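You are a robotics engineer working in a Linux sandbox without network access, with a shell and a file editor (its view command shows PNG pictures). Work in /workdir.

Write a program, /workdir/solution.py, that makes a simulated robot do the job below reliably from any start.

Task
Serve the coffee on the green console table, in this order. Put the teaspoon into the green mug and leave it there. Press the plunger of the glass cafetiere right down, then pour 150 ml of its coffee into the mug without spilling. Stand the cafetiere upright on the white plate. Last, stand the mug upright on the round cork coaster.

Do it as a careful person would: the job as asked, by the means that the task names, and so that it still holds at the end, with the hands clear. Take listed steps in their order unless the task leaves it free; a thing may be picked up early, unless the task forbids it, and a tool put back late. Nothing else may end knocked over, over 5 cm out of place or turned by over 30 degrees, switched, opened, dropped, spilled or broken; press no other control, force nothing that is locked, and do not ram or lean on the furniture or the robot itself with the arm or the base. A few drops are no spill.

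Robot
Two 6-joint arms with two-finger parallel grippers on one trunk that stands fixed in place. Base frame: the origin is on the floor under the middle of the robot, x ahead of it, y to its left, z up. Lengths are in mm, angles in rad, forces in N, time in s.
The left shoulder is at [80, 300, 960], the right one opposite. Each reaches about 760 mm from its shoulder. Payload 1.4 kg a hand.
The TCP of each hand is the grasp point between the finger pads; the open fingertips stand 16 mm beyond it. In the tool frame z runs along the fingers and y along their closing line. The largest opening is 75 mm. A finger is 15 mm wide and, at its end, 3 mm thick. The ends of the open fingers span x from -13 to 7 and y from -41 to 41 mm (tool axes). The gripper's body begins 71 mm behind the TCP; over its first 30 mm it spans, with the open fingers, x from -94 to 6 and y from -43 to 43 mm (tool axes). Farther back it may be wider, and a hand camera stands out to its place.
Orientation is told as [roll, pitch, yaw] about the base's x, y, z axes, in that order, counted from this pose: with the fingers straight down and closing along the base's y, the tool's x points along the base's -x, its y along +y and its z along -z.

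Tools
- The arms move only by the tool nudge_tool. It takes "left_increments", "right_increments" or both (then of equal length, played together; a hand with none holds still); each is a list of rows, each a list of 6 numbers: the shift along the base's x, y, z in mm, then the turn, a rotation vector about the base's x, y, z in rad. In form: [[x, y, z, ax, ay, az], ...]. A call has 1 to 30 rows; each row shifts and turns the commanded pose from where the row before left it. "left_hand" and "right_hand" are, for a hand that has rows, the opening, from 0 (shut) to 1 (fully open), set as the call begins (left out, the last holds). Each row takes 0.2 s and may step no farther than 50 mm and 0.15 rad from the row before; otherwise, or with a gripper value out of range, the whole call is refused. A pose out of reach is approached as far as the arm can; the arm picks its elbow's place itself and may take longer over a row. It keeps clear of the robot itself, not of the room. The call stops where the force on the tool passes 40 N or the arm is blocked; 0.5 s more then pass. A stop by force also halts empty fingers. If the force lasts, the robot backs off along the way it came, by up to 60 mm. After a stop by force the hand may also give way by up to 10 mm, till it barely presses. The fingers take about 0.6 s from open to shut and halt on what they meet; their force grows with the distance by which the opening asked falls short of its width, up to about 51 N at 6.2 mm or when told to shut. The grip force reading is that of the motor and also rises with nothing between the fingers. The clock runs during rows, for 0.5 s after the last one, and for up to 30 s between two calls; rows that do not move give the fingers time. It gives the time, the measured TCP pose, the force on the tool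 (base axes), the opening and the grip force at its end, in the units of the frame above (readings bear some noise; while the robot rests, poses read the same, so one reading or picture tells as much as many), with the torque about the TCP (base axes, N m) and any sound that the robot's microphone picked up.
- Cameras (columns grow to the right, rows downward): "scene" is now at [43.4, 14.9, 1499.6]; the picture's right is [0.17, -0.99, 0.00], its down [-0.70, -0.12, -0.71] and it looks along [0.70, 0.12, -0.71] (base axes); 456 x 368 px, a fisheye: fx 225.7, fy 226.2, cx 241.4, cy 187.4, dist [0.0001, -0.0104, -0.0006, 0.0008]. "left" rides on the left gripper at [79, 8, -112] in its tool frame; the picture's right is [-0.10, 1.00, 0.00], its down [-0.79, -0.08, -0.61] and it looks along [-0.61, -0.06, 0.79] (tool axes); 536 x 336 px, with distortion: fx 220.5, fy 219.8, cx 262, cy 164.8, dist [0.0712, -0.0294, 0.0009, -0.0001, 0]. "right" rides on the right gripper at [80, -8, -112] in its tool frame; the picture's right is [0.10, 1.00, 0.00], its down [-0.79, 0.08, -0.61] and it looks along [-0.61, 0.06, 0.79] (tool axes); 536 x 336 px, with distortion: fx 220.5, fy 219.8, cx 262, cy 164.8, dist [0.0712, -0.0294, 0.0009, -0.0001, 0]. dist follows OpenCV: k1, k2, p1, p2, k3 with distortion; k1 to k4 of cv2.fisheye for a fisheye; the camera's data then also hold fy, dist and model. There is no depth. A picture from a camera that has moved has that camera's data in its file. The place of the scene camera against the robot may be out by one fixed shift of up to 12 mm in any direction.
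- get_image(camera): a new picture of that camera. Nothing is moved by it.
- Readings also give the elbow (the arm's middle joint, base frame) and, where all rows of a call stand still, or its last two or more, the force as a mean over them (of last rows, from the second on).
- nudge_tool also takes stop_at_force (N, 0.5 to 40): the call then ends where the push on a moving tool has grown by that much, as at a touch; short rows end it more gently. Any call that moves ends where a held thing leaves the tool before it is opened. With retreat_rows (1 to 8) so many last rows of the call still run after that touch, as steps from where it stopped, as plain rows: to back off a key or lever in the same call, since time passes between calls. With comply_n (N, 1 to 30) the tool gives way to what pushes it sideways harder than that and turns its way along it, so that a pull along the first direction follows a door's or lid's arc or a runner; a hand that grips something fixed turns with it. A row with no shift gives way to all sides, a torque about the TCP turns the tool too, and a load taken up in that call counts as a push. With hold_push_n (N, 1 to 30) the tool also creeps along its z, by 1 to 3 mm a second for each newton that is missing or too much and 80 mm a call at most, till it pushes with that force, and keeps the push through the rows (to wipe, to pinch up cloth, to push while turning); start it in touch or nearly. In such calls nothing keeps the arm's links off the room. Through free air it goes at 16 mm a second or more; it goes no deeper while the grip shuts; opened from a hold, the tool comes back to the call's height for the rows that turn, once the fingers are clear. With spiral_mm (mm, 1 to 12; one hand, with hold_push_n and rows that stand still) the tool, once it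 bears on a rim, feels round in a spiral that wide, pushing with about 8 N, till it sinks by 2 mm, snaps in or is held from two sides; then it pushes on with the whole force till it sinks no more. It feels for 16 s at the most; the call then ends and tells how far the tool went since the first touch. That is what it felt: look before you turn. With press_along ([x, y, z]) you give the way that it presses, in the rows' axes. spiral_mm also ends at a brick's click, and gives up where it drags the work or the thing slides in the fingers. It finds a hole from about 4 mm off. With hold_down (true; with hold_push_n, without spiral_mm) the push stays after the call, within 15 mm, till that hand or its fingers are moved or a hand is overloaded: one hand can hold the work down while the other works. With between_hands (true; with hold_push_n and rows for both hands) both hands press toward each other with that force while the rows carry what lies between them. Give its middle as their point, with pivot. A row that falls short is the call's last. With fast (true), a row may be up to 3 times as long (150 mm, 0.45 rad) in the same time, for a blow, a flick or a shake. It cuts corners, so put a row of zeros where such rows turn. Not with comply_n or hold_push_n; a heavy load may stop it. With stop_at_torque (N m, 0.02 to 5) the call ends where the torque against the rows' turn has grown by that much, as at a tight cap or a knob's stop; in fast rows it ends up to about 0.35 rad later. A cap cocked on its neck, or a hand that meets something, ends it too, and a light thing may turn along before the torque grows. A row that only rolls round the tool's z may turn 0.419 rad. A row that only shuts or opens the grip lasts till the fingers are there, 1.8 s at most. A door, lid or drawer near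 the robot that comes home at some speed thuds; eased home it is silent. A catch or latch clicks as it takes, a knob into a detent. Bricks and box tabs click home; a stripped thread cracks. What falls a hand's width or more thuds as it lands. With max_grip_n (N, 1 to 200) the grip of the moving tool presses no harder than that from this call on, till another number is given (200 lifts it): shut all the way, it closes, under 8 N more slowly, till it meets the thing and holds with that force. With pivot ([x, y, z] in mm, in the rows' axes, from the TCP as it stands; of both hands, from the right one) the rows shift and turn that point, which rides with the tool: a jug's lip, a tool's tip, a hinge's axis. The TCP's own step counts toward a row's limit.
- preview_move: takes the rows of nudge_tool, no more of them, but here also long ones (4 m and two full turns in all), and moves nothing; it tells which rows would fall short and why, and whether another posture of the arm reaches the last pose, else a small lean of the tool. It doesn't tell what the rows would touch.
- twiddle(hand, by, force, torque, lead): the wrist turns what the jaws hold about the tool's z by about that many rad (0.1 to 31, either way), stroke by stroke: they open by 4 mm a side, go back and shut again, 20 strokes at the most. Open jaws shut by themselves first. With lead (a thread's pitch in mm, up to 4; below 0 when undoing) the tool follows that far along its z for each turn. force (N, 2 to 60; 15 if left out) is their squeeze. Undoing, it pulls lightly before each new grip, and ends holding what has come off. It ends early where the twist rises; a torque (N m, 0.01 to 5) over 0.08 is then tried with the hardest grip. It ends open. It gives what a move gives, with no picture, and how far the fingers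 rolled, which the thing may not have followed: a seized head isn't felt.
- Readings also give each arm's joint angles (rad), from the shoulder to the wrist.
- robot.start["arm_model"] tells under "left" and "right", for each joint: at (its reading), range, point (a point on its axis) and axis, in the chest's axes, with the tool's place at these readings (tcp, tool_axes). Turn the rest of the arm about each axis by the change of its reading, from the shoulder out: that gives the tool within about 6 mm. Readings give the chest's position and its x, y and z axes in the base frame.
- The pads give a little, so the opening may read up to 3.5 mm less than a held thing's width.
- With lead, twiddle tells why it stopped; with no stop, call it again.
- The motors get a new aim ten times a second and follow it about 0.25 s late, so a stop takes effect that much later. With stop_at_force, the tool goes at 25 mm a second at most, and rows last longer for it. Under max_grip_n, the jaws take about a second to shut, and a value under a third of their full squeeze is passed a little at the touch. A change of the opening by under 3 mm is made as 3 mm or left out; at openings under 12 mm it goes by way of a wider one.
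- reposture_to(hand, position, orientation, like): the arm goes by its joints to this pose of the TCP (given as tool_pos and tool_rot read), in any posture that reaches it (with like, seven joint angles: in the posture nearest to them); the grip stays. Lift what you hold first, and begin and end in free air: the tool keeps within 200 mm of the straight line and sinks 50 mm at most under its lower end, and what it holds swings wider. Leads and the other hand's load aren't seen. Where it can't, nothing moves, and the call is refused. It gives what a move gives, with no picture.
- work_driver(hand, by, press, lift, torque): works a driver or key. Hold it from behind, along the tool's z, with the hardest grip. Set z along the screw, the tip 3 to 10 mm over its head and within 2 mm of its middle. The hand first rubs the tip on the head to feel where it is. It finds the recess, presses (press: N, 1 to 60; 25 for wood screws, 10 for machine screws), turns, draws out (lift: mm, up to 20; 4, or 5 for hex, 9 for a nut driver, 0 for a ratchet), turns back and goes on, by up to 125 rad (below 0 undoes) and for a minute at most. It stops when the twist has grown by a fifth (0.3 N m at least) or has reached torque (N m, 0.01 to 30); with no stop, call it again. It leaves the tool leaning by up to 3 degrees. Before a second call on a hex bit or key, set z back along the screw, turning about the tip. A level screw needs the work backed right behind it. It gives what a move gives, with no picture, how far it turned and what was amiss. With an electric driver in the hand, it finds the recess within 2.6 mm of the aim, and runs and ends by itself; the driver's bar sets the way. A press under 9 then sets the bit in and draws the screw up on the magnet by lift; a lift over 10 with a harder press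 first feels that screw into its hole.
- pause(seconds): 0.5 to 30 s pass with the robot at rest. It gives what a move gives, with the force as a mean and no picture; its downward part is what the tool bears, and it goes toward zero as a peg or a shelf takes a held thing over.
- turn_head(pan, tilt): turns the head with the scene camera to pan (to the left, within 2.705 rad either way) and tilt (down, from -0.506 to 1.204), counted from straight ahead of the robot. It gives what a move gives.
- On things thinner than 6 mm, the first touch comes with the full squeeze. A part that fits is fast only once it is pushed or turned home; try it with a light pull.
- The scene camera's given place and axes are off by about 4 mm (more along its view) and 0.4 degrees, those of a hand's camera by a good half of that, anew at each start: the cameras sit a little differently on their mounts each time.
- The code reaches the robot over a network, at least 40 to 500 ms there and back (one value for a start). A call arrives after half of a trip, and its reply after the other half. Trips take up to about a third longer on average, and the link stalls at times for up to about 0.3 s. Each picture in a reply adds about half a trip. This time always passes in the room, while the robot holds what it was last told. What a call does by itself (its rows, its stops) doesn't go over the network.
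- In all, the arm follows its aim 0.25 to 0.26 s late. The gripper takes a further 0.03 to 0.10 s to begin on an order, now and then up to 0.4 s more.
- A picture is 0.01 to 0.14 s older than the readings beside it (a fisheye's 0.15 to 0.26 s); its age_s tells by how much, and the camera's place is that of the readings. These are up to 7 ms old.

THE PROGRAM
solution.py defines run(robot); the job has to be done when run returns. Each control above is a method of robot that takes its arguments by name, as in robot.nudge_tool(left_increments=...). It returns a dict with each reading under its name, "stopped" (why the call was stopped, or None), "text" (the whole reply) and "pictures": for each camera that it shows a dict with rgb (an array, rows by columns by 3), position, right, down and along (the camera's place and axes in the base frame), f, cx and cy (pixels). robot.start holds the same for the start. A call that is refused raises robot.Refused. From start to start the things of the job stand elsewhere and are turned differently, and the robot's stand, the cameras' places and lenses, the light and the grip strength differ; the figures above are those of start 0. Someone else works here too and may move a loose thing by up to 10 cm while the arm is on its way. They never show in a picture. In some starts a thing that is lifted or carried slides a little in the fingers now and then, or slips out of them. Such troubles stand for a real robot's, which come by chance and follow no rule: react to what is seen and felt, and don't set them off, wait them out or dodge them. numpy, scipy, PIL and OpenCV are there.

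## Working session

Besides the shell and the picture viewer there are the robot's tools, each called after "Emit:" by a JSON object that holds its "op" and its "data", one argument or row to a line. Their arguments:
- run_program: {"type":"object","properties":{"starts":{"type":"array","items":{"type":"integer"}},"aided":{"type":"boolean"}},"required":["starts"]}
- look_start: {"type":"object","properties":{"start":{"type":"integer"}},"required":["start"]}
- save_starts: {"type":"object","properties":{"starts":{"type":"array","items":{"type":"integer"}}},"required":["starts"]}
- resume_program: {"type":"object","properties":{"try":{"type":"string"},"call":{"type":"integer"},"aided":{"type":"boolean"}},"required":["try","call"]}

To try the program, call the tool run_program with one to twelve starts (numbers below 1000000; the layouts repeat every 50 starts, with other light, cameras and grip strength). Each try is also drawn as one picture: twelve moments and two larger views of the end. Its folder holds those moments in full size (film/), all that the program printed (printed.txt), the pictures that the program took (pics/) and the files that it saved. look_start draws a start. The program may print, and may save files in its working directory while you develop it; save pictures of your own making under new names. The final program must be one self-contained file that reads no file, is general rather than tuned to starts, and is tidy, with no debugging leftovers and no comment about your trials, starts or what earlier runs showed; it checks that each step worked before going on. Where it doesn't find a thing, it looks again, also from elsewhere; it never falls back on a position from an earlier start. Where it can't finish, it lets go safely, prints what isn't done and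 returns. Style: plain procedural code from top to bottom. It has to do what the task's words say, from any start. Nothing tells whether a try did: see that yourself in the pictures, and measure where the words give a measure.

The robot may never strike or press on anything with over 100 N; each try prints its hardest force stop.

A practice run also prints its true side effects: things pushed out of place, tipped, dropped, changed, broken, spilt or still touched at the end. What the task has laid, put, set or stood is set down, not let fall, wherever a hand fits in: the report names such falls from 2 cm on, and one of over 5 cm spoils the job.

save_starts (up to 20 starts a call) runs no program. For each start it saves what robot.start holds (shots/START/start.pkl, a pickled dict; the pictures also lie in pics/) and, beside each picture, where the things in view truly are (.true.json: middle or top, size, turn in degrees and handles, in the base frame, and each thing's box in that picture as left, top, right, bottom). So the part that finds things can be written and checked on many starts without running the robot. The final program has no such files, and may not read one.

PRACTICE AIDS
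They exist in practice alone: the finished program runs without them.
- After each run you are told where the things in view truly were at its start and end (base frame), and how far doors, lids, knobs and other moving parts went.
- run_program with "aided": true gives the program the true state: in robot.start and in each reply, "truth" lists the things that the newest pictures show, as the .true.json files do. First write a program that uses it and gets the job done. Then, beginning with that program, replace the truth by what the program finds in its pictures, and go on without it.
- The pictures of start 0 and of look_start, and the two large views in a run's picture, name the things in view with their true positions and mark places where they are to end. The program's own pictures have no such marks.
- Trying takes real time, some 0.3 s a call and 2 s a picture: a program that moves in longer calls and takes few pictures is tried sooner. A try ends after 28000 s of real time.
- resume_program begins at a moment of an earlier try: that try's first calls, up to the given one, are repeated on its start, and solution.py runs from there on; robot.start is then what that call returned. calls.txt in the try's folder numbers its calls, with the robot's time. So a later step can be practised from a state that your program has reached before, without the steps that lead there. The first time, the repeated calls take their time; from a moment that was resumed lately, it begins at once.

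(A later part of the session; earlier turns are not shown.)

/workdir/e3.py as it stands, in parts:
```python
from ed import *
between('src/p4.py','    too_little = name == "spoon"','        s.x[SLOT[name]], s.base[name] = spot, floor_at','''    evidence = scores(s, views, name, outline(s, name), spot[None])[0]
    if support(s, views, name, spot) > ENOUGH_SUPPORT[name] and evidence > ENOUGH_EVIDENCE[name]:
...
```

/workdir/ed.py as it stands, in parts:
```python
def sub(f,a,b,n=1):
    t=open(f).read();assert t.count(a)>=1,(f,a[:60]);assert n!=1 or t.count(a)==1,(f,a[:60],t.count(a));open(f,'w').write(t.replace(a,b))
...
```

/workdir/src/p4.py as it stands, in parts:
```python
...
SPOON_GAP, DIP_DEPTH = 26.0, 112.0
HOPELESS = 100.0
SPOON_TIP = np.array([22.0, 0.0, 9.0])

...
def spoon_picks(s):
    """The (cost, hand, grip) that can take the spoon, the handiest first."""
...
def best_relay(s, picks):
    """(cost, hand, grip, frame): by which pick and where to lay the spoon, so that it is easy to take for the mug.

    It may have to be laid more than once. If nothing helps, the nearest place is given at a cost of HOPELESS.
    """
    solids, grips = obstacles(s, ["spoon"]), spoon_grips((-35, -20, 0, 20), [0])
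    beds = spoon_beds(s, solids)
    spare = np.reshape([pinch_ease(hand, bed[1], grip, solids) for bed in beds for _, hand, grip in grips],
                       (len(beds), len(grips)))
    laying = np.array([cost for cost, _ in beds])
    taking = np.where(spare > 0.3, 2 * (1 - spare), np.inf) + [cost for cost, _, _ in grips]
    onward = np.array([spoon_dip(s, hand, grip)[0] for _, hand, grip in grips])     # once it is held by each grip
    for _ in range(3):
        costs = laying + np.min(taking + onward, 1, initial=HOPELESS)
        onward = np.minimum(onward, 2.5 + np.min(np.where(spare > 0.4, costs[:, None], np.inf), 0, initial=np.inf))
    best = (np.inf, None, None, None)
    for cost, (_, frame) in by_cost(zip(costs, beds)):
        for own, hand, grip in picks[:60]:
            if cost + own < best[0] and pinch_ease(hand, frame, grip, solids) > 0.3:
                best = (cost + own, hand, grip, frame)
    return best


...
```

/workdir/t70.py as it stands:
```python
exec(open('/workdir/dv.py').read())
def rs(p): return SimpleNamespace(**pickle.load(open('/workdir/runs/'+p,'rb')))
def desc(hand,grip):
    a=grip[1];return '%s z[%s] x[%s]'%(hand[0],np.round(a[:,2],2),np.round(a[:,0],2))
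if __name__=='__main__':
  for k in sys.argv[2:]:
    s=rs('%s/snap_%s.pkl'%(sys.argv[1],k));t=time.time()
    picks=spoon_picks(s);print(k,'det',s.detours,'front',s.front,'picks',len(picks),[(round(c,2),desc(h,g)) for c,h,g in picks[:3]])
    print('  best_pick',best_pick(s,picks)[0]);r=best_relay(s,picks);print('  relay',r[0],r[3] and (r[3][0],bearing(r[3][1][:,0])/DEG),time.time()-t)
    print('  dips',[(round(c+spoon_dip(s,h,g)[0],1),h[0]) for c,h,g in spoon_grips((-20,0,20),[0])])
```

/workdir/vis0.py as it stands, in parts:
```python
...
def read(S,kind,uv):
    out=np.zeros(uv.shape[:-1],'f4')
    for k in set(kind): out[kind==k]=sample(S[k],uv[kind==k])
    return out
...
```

Emit:
{"op": "run_program", "data": {
  "starts": [207,220,221,222,223,224,225,226]
}}

```text
start 207: the program ran to its end; ended at 523 s after 284 calls; force stops 0; side effects: green mug tipped; spilled 148 ml or g; something was spilt; picture: runs/067_start207/film.png
truly, at the start (base frame, mm): teaspoon middle [504.0, 94.0, 919.0], turned -117.0 degrees; green mug middle [657.0, 105.0, 962.0], turned -15.0 degrees; cafetiere plunger middle [514.0, -54.0, 1115.0], slid to 0.2 (shut 0.0, open 118.0); cafetiere middle [541.0, -61.0, 996.0], turned -15.0 degrees; side plate middle [532.0, -294.0, 922.0], turned 95.0 degrees; coaster middle [666.0, 297.0, 915.0], turned 86.0 degrees; left console drawer middle [597.0, 176.0, 808.0], slid to 0.0 (shut 0.0, open 270.0); right console drawer middle [597.0, -457.0, 808.0], slid to 0.0 (shut 0.0, open 270.0); middle console drawer middle [597.0, -140.0, 808.0], slid to 0.0 (shut 0.0, open 270.0); cafetiere lid middle [514.0, -54.0, 1094.0], turned -15.0 degrees
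truly, at the end (base frame, mm): green mug middle [703.0, 188.0, 963.0], turned 35.0 degrees; cafetiere plunger middle [533.0, -296.0, 1004.0], slid to 118.0 (shut 0.0, open 118.0); cafetiere middle [556.0, -312.0, 1002.0], turned -35.0 degrees; side plate middle [532.0, -294.0, 922.0], turned 95.0 degrees; coaster middle [667.0, 297.0, 915.0], turned 85.0 degrees; cafetiere lid middle [533.0, -296.0, 1100.0], turned -36.0 degrees; right console drawer middle [597.0, -457.0, 808.0], slid to 0.0 (shut 0.0, open 270.0); blender dial middle [691.0, -568.0, 986.0], turned to 0.0 degrees (shut 0.0, open 90.0); left console drawer middle [597.0, 176.0, 808.0], slid to 0.0 (shut 0.0, open 270.0)
truly, parts that move: cafetiere plunger slides from 0 (shut) to 118 (open) mm: 0.2 at the start, 0.2 to 118 on the way, 118 at the end; left console drawer slides from 0 (shut) to 270 (open) mm: 0 at the start, 0 to 0 on the way, 0 at the end; right console drawer slides from 0 (shut) to 270 (open) mm: 0 at the start, 0 to 0 on the way, 0 at the end; middle console drawer slides from 0 (shut) to 270 (open) mm: 0 at the start, 0 to 0 on the way, 0 at the end; blender dial turns from 0 (shut) to 90 (open) degrees: 0 at the start, 0 to 0 on the way, 0 at the end; blender rotor turns from 0 (shut) to 360 (open) degrees: -0 at the start, -0 to -0 on the way, -0 at the end
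Done, with about 148 ml of coffee in the mug.
read 148

start 220: the program ran to its end; ended at 445 s after 286 calls; force stops 0; side effects: green mug tipped; spilled 155 ml or g; green mug is still touched; teaspoon is still touched; something was spilt; picture: runs/067_start220/film.png
truly, at the start (base frame, mm): teaspoon middle [459.0, 59.0, 919.0], turned -96.0 degrees; green mug middle [640.0, 141.0, 962.0], turned 53.0 degrees; cafetiere plunger middle [546.0, -63.0, 1115.0], slid to 0.2 (shut 0.0, open 118.0); cafetiere middle [544.0, -35.0, 996.0], turned 93.0 degrees; side plate middle [539.0, -238.0, 922.0], turned -178.0 degrees; coaster middle [522.0, 289.0, 915.0], turned -173.0 degrees; left console drawer middle [597.0, 226.0, 808.0], slid to 0.0 (shut 0.0, open 270.0); right console drawer middle [597.0, -407.0, 808.0], slid to 0.0 (shut 0.0, open 270.0); fork middle [648.0, 227.0, 798.0], turned -180.0 degrees; middle console drawer middle [597.0, -90.0, 808.0], slid to 0.0 (shut 0.0, open 270.0); cafetiere lid middle [546.0, -63.0, 1094.0], turned 93.0 degrees; colander middle [640.0, 245.0, 604.0], turned -145.0 degrees
truly, at the end (base frame, mm): teaspoon middle [470.0, 289.0, 1170.0], turned 65.0 degrees; green mug middle [478.0, 298.0, 1229.0], turned -77.0 degrees; cafetiere plunger middle [538.0, -240.0, 1004.0], slid to 118.0 (shut 0.0, open 118.0); cafetiere middle [561.0, -256.0, 1002.0], turned -35.0 degrees; side plate middle [539.0, -238.0, 922.0], turned -178.0 degrees; coaster middle [522.0, 289.0, 915.0], turned -173.0 degrees; cafetiere lid middle [538.0, -240.0, 1100.0], turned -34.0 degrees; left console drawer middle [597.0, 226.0, 808.0], slid to 0.0 (shut 0.0, open 270.0); right console drawer middle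 [597.0, -407.0, 808.0], slid to 0.0 (shut 0.0, open 270.0); blender dial middle [691.0, -518.0, 986.0], turned to 0.0 degrees (shut 0.0, open 90.0)
truly, parts that move: cafetiere plunger slides from 0 (shut) to 118 (open) mm: 0.2 at the start, 0.2 to 118 on the way, 118 at the end; left console drawer slides from 0 (shut) to 270 (open) mm: 0 at the start, 0 to 0 on the way, 0 at the end; right console drawer slides from 0 (shut) to 270 (open) mm: 0 at the start, 0 to 0 on the way, 0 at the end; middle console drawer slides from 0 (shut) to 270 (open) mm: 0 at the start, 0 to 0 on the way, 0 at the end; blender dial turns from 0 (shut) to 90 (open) degrees: 0 at the start, 0 to 0 on the way, 0 at the end; blender rotor turns from 0 (shut) to 360 (open) degrees: -0 at the start, -0 to -0 on the way, -0 at the end
Done, with about 152 ml of coffee in the mug.
read 152

start 221: the program ran to its end; ended at 424 s after 296 calls; force stops 0; side effects: green mug tipped; spilled 153 ml or g; green mug was dropped, not set down; something was spilt; picture: runs/067_start221/film.png
truly, at the start (base frame, mm): teaspoon middle [491.0, 168.0, 919.0], turned 87.0 degrees; green mug middle [576.0, 114.0, 962.0], turned -97.0 degrees; cafetiere plunger middle [629.0, -17.0, 1115.0], slid to 0.2 (shut 0.0, open 118.0); cafetiere middle [657.0, -17.0, 996.0], turned 0.0 degrees; side plate middle [542.0, -344.0, 922.0], turned -99.0 degrees; coaster middle [520.0, 378.0, 915.0], turned 175.0 degrees; left console drawer middle [597.0, 226.0, 808.0], slid to 0.0 (shut 0.0, open 270.0); right console drawer middle [597.0, -407.0, 808.0], slid to 0.0 (shut 0.0, open 270.0); fork middle [648.0, 227.0, 798.0], turned -180.0 degrees; middle console drawer middle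 [597.0, -90.0, 808.0], slid to 0.0 (shut 0.0, open 270.0); colander middle [640.0, 245.0, 604.0], turned -145.0 degrees
truly, at the end (base frame, mm): green mug middle [514.0, 376.0, 952.0], turned -60.0 degrees; cafetiere plunger middle [546.0, -335.0, 1004.0], slid to 118.0 (shut 0.0, open 118.0); cafetiere middle [566.0, -354.0, 1002.0], turned -43.0 degrees; side plate middle [542.0, -344.0, 922.0], turned -99.0 degrees; coaster middle [535.0, 400.0, 915.0], turned 177.0 degrees; cafetiere lid middle [546.0, -335.0, 1100.0], turned -44.0 degrees; right console drawer middle [597.0, -407.0, 808.0], slid to 0.0 (shut 0.0, open 270.0); blender dial middle [691.0, -518.0, 986.0], turned to 0.0 degrees (shut 0.0, open 90.0); left console drawer middle [597.0, 226.0, 808.0], slid to 0.0 (shut 0.0, open 270.0)
truly, parts that move: cafetiere plunger slides from 0 (shut) to 118 (open) mm: 0.2 at the start, 0.2 to 118 on the way, 118 at the end; left console drawer slides from 0 (shut) to 270 (open) mm: 0 at the start, 0 to 0 on the way, 0 at the end; right console drawer slides from 0 (shut) to 270 (open) mm: 0 at the start, 0 to 0 on the way, 0 at the end; middle console drawer slides from 0 (shut) to 270 (open) mm: 0 at the start, 0 to 0 on the way, 0 at the end; blender dial turns from 0 (shut) to 90 (open) degrees: 0 at the start, 0 to 0 on the way, 0 at the end; blender rotor turns from 0 (shut) to 360 (open) degrees: -0 at the start, -0 to -0 on the way, -0 at the end
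Done, with about 146 ml of coffee in the mug.
read 146

start 222: the program ran to its end; ended at 562 s after 318 calls; force stops 0; side effects: green mug tipped; spilled 145 ml or g; green mug is still touched; teaspoon is still touched; something was spilt; picture: runs/067_start222/film.png
truly, at the start (base frame, mm): teaspoon middle [430.0, 80.0, 919.0], turned -90.0 degrees; green mug middle [638.0, 123.0, 962.0], turned 81.0 degrees; cafetiere plunger middle [536.0, -88.0, 1115.0], slid to 0.2 (shut 0.0, open 118.0); cafetiere middle [564.0, -85.0, 996.0], turned 6.0 degrees; side plate middle [502.0, -282.0, 922.0], turned -99.0 degrees; coaster middle [469.0, 385.0, 915.0], turned -95.0 degrees; left console drawer middle [547.0, 176.0, 808.0], slid to 0.0 (shut 0.0, open 270.0); middle console drawer middle [547.0, -140.0, 808.0], slid to 0.0 (shut 0.0, open 270.0); right console drawer middle [547.0, -457.0, 808.0], slid to 0.0 (shut 0.0, open 270.0); cafetiere lid middle [536.0, -88.0, 1094.0], turned 6.0 degrees; colander middle [590.0, 195.0, 604.0], turned -145.0 degrees; mixing bowl middle [590.0, 195.0, 578.0], turned -180.0 degrees; blender dial middle [641.0, -568.0, 986.0], turned to 0.0 degrees (shut 0.0, open 90.0)
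truly, at the end (base frame, mm): teaspoon middle [457.0, 281.0, 1165.0], turned 26.0 degrees; green mug middle [499.0, 281.0, 1222.0], turned -82.0 degrees; cafetiere plunger middle [498.0, -281.0, 1004.0], slid to 118.0 (shut 0.0, open 118.0); cafetiere middle [519.0, -300.0, 1002.0], turned -42.0 degrees; side plate middle [502.0, -282.0, 922.0], turned -99.0 degrees; coaster middle [469.0, 385.0, 915.0], turned -95.0 degrees; cafetiere lid middle [498.0, -281.0, 1100.0], turned -43.0 degrees; left console drawer middle [547.0, 176.0, 808.0], slid to 0.0 (shut 0.0, open 270.0); right console drawer middle [547.0, -457.0, 808.0], slid to 0.0 (shut 0.0, open 270.0); blender dial middle [641.0, -568.0, 986.0], turned to 0.0 degrees (shut 0.0, open 90.0); egg middle [735.0, -3.0, 968.0], turned 180.0 degrees; grey cookbook middle [730.0, -440.0, 1054.0], turned -180.0 degrees; black cookbook middle [732.0, -400.0, 1058.0], turned -180.0 degrees; red cookbook middle [734.0, -360.0, 1051.0], turned -180.0 degrees
truly, parts that move: cafetiere plunger slides from 0 (shut) to 118 (open) mm: 0.2 at the start, 0.2 to 118 on the way, 118 at the end; left console drawer slides from 0 (shut) to 270 (open) mm: 0 at the start, 0 to 0 on the way, 0 at the end; middle console drawer slides from 0 (shut) to 270 (open) mm: 0 at the start, 0 to 0 on the way, 0 at the end; right console drawer slides from 0 (shut) to 270 (open) mm: 0 at the start, 0 to 0 on the way, 0 at the end; blender dial turns from 0 (shut) to 90 (open) degrees: 0 at the start, 0 to 0 on the way, 0 at the end; blender rotor turns from 0 (shut) to 360 (open) degrees: -0 at the start, -0 to -0 on the way, -0 at the end
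Done, with about 146 ml of coffee in the mug.
read 146

start 223: the program ran to its end; ended at 386 s after 246 calls; force stops 0; side effects: green mug tipped; spilled 146 ml or g; green mug is still touched; teaspoon is still touched; something was spilt; picture: runs/067_start223/film.png
truly, at the start (base frame, mm): teaspoon middle [501.0, 162.0, 919.0], turned 84.0 degrees; green mug middle [671.0, 191.0, 962.0], turned 8.0 degrees; cafetiere plunger middle [603.0, 43.0, 1115.0], slid to 0.2 (shut 0.0, open 118.0); cafetiere middle [620.0, 21.0, 996.0], turned -53.0 degrees; side plate middle [550.0, -305.0, 922.0], turned 169.0 degrees; coaster middle [507.0, 414.0, 915.0], turned -31.0 degrees; left console drawer middle [597.0, 226.0, 808.0], slid to 0.0 (shut 0.0, open 270.0); right console drawer middle [597.0, -407.0, 808.0], slid to 0.0 (shut 0.0, open 270.0); fork middle [648.0, 227.0, 798.0], turned -180.0 degrees; middle console drawer middle [597.0, -90.0, 808.0], slid to 0.0 (shut 0.0, open 270.0); cafetiere lid middle [603.0, 43.0, 1094.0], turned -53.0 degrees; colander middle [640.0, 245.0, 604.0], turned -145.0 degrees
truly, at the end (base frame, mm): teaspoon middle [459.0, 293.0, 1171.0], turned 33.0 degrees; green mug middle [513.0, 299.0, 1205.0], turned -36.0 degrees; cafetiere plunger middle [548.0, -301.0, 1004.0], slid to 118.0 (shut 0.0, open 118.0); cafetiere middle [570.0, -318.0, 1002.0], turned -39.0 degrees; side plate middle [550.0, -305.0, 922.0], turned 169.0 degrees; coaster middle [507.0, 414.0, 915.0], turned -31.0 degrees; cafetiere lid middle [548.0, -301.0, 1100.0], turned -39.0 degrees; left console drawer middle [597.0, 226.0, 808.0], slid to 0.0 (shut 0.0, open 270.0); right console drawer middle [597.0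, -407.0, 808.0], slid to 0.0 (shut 0.0, open 270.0); blender dial middle [691.0, -518.0, 986.0], turned to 0.0 degrees (shut 0.0, open 90.0); egg middle [785.0, 47.0, 968.0], turned 180.0 degrees
truly, parts that move: cafetiere plunger slides from 0 (shut) to 118 (open) mm: 0.2 at the start, 0.2 to 118 on the way, 118 at the end; left console drawer slides from 0 (shut) to 270 (open) mm: 0 at the start, 0 to 0 on the way, 0 at the end; right console drawer slides from 0 (shut) to 270 (open) mm: 0 at the start, 0 to 0 on the way, 0 at the end; middle console drawer slides from 0 (shut) to 270 (open) mm: 0 at the start, 0 to 0 on the way, 0 at the end; blender dial turns from 0 (shut) to 90 (open) degrees: 0 at the start, 0 to 0 on the way, 0 at the end; blender rotor turns from 0 (shut) to 360 (open) degrees: -0 at the start, -0 to -0 on the way, -0 at the end
Done, with about 145 ml of coffee in the mug.
read 145

start 224: the program ran to its end; ended at 475 s after 301 calls; force stops 0; side effects: green mug tipped; spilled 156 ml or g; green mug is still touched; teaspoon is still touched; something was spilt; picture: runs/067_start224/film.png
truly, at the start (base frame, mm): teaspoon middle [494.0, 4.0, 919.0], turned 79.0 degrees; green mug middle [640.0, 75.0, 962.0], turned -99.0 degrees; cafetiere plunger middle [610.0, -71.0, 1115.0], slid to 0.2 (shut 0.0, open 118.0); cafetiere middle [638.0, -71.0, 996.0], turned 0.0 degrees; side plate middle [531.0, -318.0, 922.0], turned -77.0 degrees; coaster middle [636.0, 333.0, 915.0], turned 18.0 degrees; middle console drawer middle [597.0, -190.0, 808.0], slid to 0.0 (shut 0.0, open 270.0); left console drawer middle [597.0, 126.0, 808.0], slid to 0.0 (shut 0.0, open 270.0); right console drawer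 middle [597.0, -507.0, 808.0], slid to 0.0 (shut 0.0, open 270.0); cafetiere lid middle [610.0, -71.0, 1094.0], turned 0.0 degrees
truly, at the end (base frame, mm): teaspoon middle [436.0, 270.0, 1164.0], turned 61.0 degrees; green mug middle [481.0, 306.0, 1207.0], turned -23.0 degrees; cafetiere plunger middle [531.0, -320.0, 1004.0], slid to 118.0 (shut 0.0, open 118.0); cafetiere middle [553.0, -337.0, 1002.0], turned -37.0 degrees; side plate middle [531.0, -318.0, 922.0], turned -77.0 degrees; coaster middle [636.0, 333.0, 915.0], turned 18.0 degrees; cafetiere lid middle [531.0, -320.0, 1100.0], turned -38.0 degrees; left console drawer middle [597.0, 126.0, 808.0], slid to 0.0 (shut 0.0, open 270.0); right console drawer middle [597.0, -507.0, 808.0], slid to 0.0 (shut 0.0, open 270.0)
truly, parts that move: cafetiere plunger slides from 0 (shut) to 118 (open) mm: 0.2 at the start, 0.2 to 118 on the way, 118 at the end; middle console drawer slides from 0 (shut) to 270 (open) mm: 0 at the start, 0 to 0 on the way, 0 at the end; left console drawer slides from 0 (shut) to 270 (open) mm: 0 at the start, 0 to 0 on the way, 0 at the end; right console drawer slides from 0 (shut) to 270 (open) mm: 0 at the start, 0 to 0 on the way, 0 at the end; blender dial turns from 0 (shut) to 90 (open) degrees: 0 at the start, 0 to 0 on the way, 0 at the end; blender rotor turns from 0 (shut) to 360 (open) degrees: -0 at the start, -0 to -0 on the way, -0 at the end
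Done, with about 152 ml of coffee in the mug.
read 152

start 225: the program ran to its end; ended at 426 s after 253 calls; force stops 0; side effects: green mug tipped; spilled 139 ml or g; green mug is still touched; teaspoon is still touched; something was spilt; picture: runs/067_start225/film.png
truly, at the start (base frame, mm): teaspoon middle [485.0, -8.0, 919.0], turned 61.0 degrees; green mug middle [662.0, 74.0, 962.0], turned 3.0 degrees; cafetiere plunger middle [633.0, -43.0, 1115.0], slid to 0.2 (shut 0.0, open 118.0); cafetiere middle [640.0, -70.0, 996.0], turned -76.0 degrees; side plate middle [565.0, -312.0, 922.0], turned 1.0 degrees; coaster middle [602.0, 264.0, 915.0], turned -161.0 degrees; middle console drawer middle [597.0, -190.0, 808.0], slid to 0.0 (shut 0.0, open 270.0); left console drawer middle [597.0, 126.0, 808.0], slid to 0.0 (shut 0.0, open 270.0); right console drawer middle [597.0, -507.0, 808.0], slid to 0.0 (shut 0.0, open 270.0)
truly, at the end (base frame, mm): teaspoon middle [442.0, 310.0, 1187.0], turned 23.0 degrees; green mug middle [488.0, 290.0, 1223.0], turned -58.0 degrees; cafetiere plunger middle [563.0, -313.0, 1004.0], slid to 118.0 (shut 0.0, open 118.0); cafetiere middle [583.0, -333.0, 1002.0], turned -43.0 degrees; side plate middle [565.0, -312.0, 922.0], turned 1.0 degrees; coaster middle [602.0, 264.0, 915.0], turned -161.0 degrees; cafetiere lid middle [563.0, -313.0, 1100.0], turned -44.0 degrees; left console drawer middle [597.0, 126.0, 808.0], slid to 0.0 (shut 0.0, open 270.0); right console drawer middle [597.0, -507.0, 808.0], slid to 0.0 (shut 0.0, open 270.0)
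truly, parts that move: cafetiere plunger slides from 0 (shut) to 118 (open) mm: 0.2 at the start, 0.2 to 118 on the way, 118 at the end; middle console drawer slides from 0 (shut) to 270 (open) mm: 0 at the start, 0 to 0 on the way, 0 at the end; left console drawer slides from 0 (shut) to 270 (open) mm: 0 at the start, 0 to 0 on the way, 0 at the end; right console drawer slides from 0 (shut) to 270 (open) mm: 0 at the start, 0 to 0 on the way, 0 at the end; blender dial turns from 0 (shut) to 90 (open) degrees: 0 at the start, 0 to 0 on the way, 0 at the end; blender rotor turns from 0 (shut) to 360 (open) degrees: -0 at the start, -0 to -0 on the way, -0 at the end
Done, with about 141 ml of coffee in the mug.
read 141

start 226: the program ran to its end; ended at 550 s after 305 calls; force stops 0; side effects: green mug tipped; spilled 153 ml or g; green mug is still touched; teaspoon is still touched; something was spilt; picture: runs/067_start226/film.png
truly, at the start (base frame, mm): teaspoon middle [431.0, 72.0, 919.0], turned -77.0 degrees; green mug middle [568.0, 173.0, 962.0], turned 50.0 degrees; cafetiere plunger middle [546.0, -4.0, 1115.0], slid to 0.2 (shut 0.0, open 118.0); cafetiere middle [570.0, -18.0, 996.0], turned -30.0 degrees; side plate middle [501.0, -345.0, 922.0], turned 94.0 degrees; coaster middle [547.0, 360.0, 915.0], turned -22.0 degrees; left console drawer middle [547.0, 176.0, 808.0], slid to 0.0 (shut 0.0, open 270.0); right console drawer middle [547.0, -457.0, 808.0], slid to 0.0 (shut 0.0, open 270.0); middle console drawer middle [547.0, -140.0, 808.0], slid to 0.0 (shut 0.0, open 270.0); colander middle [590.0, 195.0, 604.0], turned -145.0 degrees; mixing bowl middle [590.0, 195.0, 578.0], turned -180.0 degrees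; cafetiere lid middle [546.0, -4.0, 1094.0], turned -30.0 degrees; blender dial middle [641.0, -568.0, 986.0], turned to 0.0 degrees (shut 0.0, open 90.0)
truly, at the end (base frame, mm): teaspoon middle [471.0, 296.0, 1174.0], turned 40.0 degrees; green mug middle [505.0, 290.0, 1224.0], turned -62.0 degrees; cafetiere plunger middle [501.0, -349.0, 1004.0], slid to 118.0 (shut 0.0, open 118.0); cafetiere middle [521.0, -367.0, 1002.0], turned -42.0 degrees; side plate middle [501.0, -345.0, 922.0], turned 94.0 degrees; coaster middle [547.0, 360.0, 915.0], turned -22.0 degrees; cafetiere lid middle [501.0, -349.0, 1100.0], turned -42.0 degrees; left console drawer middle [547.0, 176.0, 808.0], slid to 0.0 (shut 0.0, open 270.0); right console drawer middle [547.0, -457.0, 808.0], slid to 0.0 (shut 0.0, open 270.0); blender dial middle [641.0, -568.0, 986.0], turned to 0.0 degrees (shut 0.0, open 90.0); grey cookbook middle [730.0, -440.0, 1054.0], turned -180.0 degrees; black cookbook middle [732.0, -400.0, 1058.0], turned -180.0 degrees; red cookbook middle [734.0, -360.0, 1051.0], turned -180.0 degrees; egg middle [735.0, -3.0, 968.0], turned 180.0 degrees; white cookbook middle [737.0, -326.0, 1041.0], turned -180.0 degrees
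truly, parts that move: cafetiere plunger slides from 0 (shut) to 118 (open) mm: 0.2 at the start, 0.2 to 118 on the way, 118 at the end; left console drawer slides from 0 (shut) to 270 (open) mm: 0 at the start, 0 to 0 on the way, 0 at the end; right console drawer slides from 0 (shut) to 270 (open) mm: 0 at the start, 0 to 0 on the way, 0 at the end; middle console drawer slides from 0 (shut) to 270 (open) mm: 0 at the start, 0 to 0 on the way, 0 at the end; blender dial turns from 0 (shut) to 90 (open) degrees: 0 at the start, 0 to 0 on the way, 0 at the end; blender rotor turns from 0 (shut) to 360 (open) degrees: -0 at the start, -0 to -0 on the way, -0 at the end
Done, with about 149 ml of coffee in the mug.
read 149
```

```bash
cd /workdir; export OMP_NUM_THREADS=1 OPENBLAS_NUM_THREADS=1; cat > e.py <<'E'
from ed import *
sub('src/p4.py','HOPELESS = 100.0\n','HOPELESS = 100.0        # the cost of a place from which the spoon cannot be got into the mug\n')
sub('src/p4.py','It may have to be laid more than once. If nothing helps, the nearest place is given at a cost of HOPELESS.','It may have to be laid more than once. If no place helps, the nearest one is given.')
E
PYTHONPATH=/workdir python e.py; rm -rf src_067; cp -r src src_067; ./build.sh; awk 'length>120' solution.py | wc -l; grep -nE "open\(|pickle|truth|import |print\(|trial|earlier run|start [0-9]|TODO|debug" solution.py; python - <<'E'
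import ast,re,collections
t=open('/workdir/solution.py').read();m=ast.parse(t)
used=collections.Counter(n.id for n in ast.walk(m) if isinstance(n,ast.Name) and isinstance(n.ctx,ast.Load))
top=[n.name for n in m.body if isinstance(n,ast.FunctionDef)]+[x.id for n in m.body if isinstance(n,ast.Assign) for k in n.targets for x in ast.walk(k) if isinstance(x,ast.Name)]
print('unused',[n for n in top if not used[n]],'dups',[n for n,c in collections.Counter(top).items() if c>1])
E
sed -n '/^def spoon_beds/,/^def holds_spoon/p' solution.py; md5sum solution.py
```

```text
2005 solution.py
0
5:from itertools import product, takewhile
6:from types import SimpleNamespace
8:import cv2
9:import numpy as np
10:from scipy.ndimage import grey_opening, map_coordinates
11:from scipy.sparse.csgraph import dijkstra
12:from scipy.spatial.transform import Rotation
2000:            print("Not done: " + "; ".join(step[2] for step in steps[i:]) + ".")
2003:        print(f"Done, with about {s.poured:.0f} ml of coffee in the mug.")
unused ['run'] dups []
def spoon_beds(s, solids):
    """(cost, frame) for laying the spoon on bare table, clear of the things and of the front edge."""
    now, beds = s.x[SLOT["spoon"]], []
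    for x, y in product(np.arange(s.front + 32, 620, 24), range(-300, 401, 35)):
        if bare_table(s, np.array([x, y]), 28):
            for angle in np.arange(-180, 180, 15) * DEG:
                along = [x, y, TABLE] + np.outer([60, 20, -20, -60], toward(angle))
                edge, frame = along[:, 0].min() - s.front, (along[0] - 10 * toward(angle), spin(UP * angle))
                if (edge > 30 and room_around(np.c_[along, [30] * 4], solids) > 0
                        and all(bare_table(s, end, 28) for end in along[::3])):
                    detour = length(frame[0][:2] - now[:2]) / 300 + abs(wrap(angle - now[2])) / 5
                    beds.append((detour + ramp(edge, 55, 30), frame))
    return beds


def best_relay(s, picks):
    """(cost, hand, grip, frame): by which pick and where to lay the spoon, so that it is easy to take for the mug.

    It may have to be laid more than once. If no place helps, the nearest one is given.
    """
    solids, grips = obstacles(s, ["spoon"]), spoon_grips((-35, -20, 0, 20), [0])
    beds = spoon_beds(s, solids)
    spare = np.reshape([pinch_ease(hand, bed[1], grip, solids) for bed in beds for _, hand, grip in grips],
                       (len(beds), len(grips)))
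    laying = np.array([cost for cost, _ in beds])
    taking = np.where(spare > 0.3, 2 * (1 - spare), np.inf) + [cost for cost, _, _ in grips]
    onward = np.array([spoon_dip(s, hand, grip)[0] for _, hand, grip in grips])     # once it is held by each grip
    for _ in range(3):
        costs = laying + np.min(taking + onward, 1, initial=HOPELESS)
        onward = np.minimum(onward, 2.5 + np.min(np.where(spare > 0.4, costs[:, None], np.inf), 0, initial=np.inf))
    best = (np.inf, None, None, None)
    for cost, (_, frame) in by_cost(zip(costs, beds)):
        for own, hand, grip in picks[:60]:
            if cost + own < best[0] and pinch_ease(hand, frame, grip, solids) > 0.3:
                best = (cost + own, hand, grip, frame)
    return best


def holds_spoon(s, hand):
d28de33580b6f27518a745c1b1a7e5d0  solution.py
```

```bash
cd /workdir; export OMP_NUM_THREADS=1 OPENBLAS_NUM_THREADS=1; cat > t72.py <<'E'
# degenerate inputs for best_relay: no beds at all, no picks
__name__='x';exec(open('/workdir/t70.py').read())
s=rs('064_start202/snap_1.pkl');picks=spoon_picks(s)
print('no picks',best_relay(s,[])[0])
s.front=700.;print('no beds',best_relay(s,picks))
E
python t72.py
```

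```text
no picks inf
no beds (inf, None, None, None)
```

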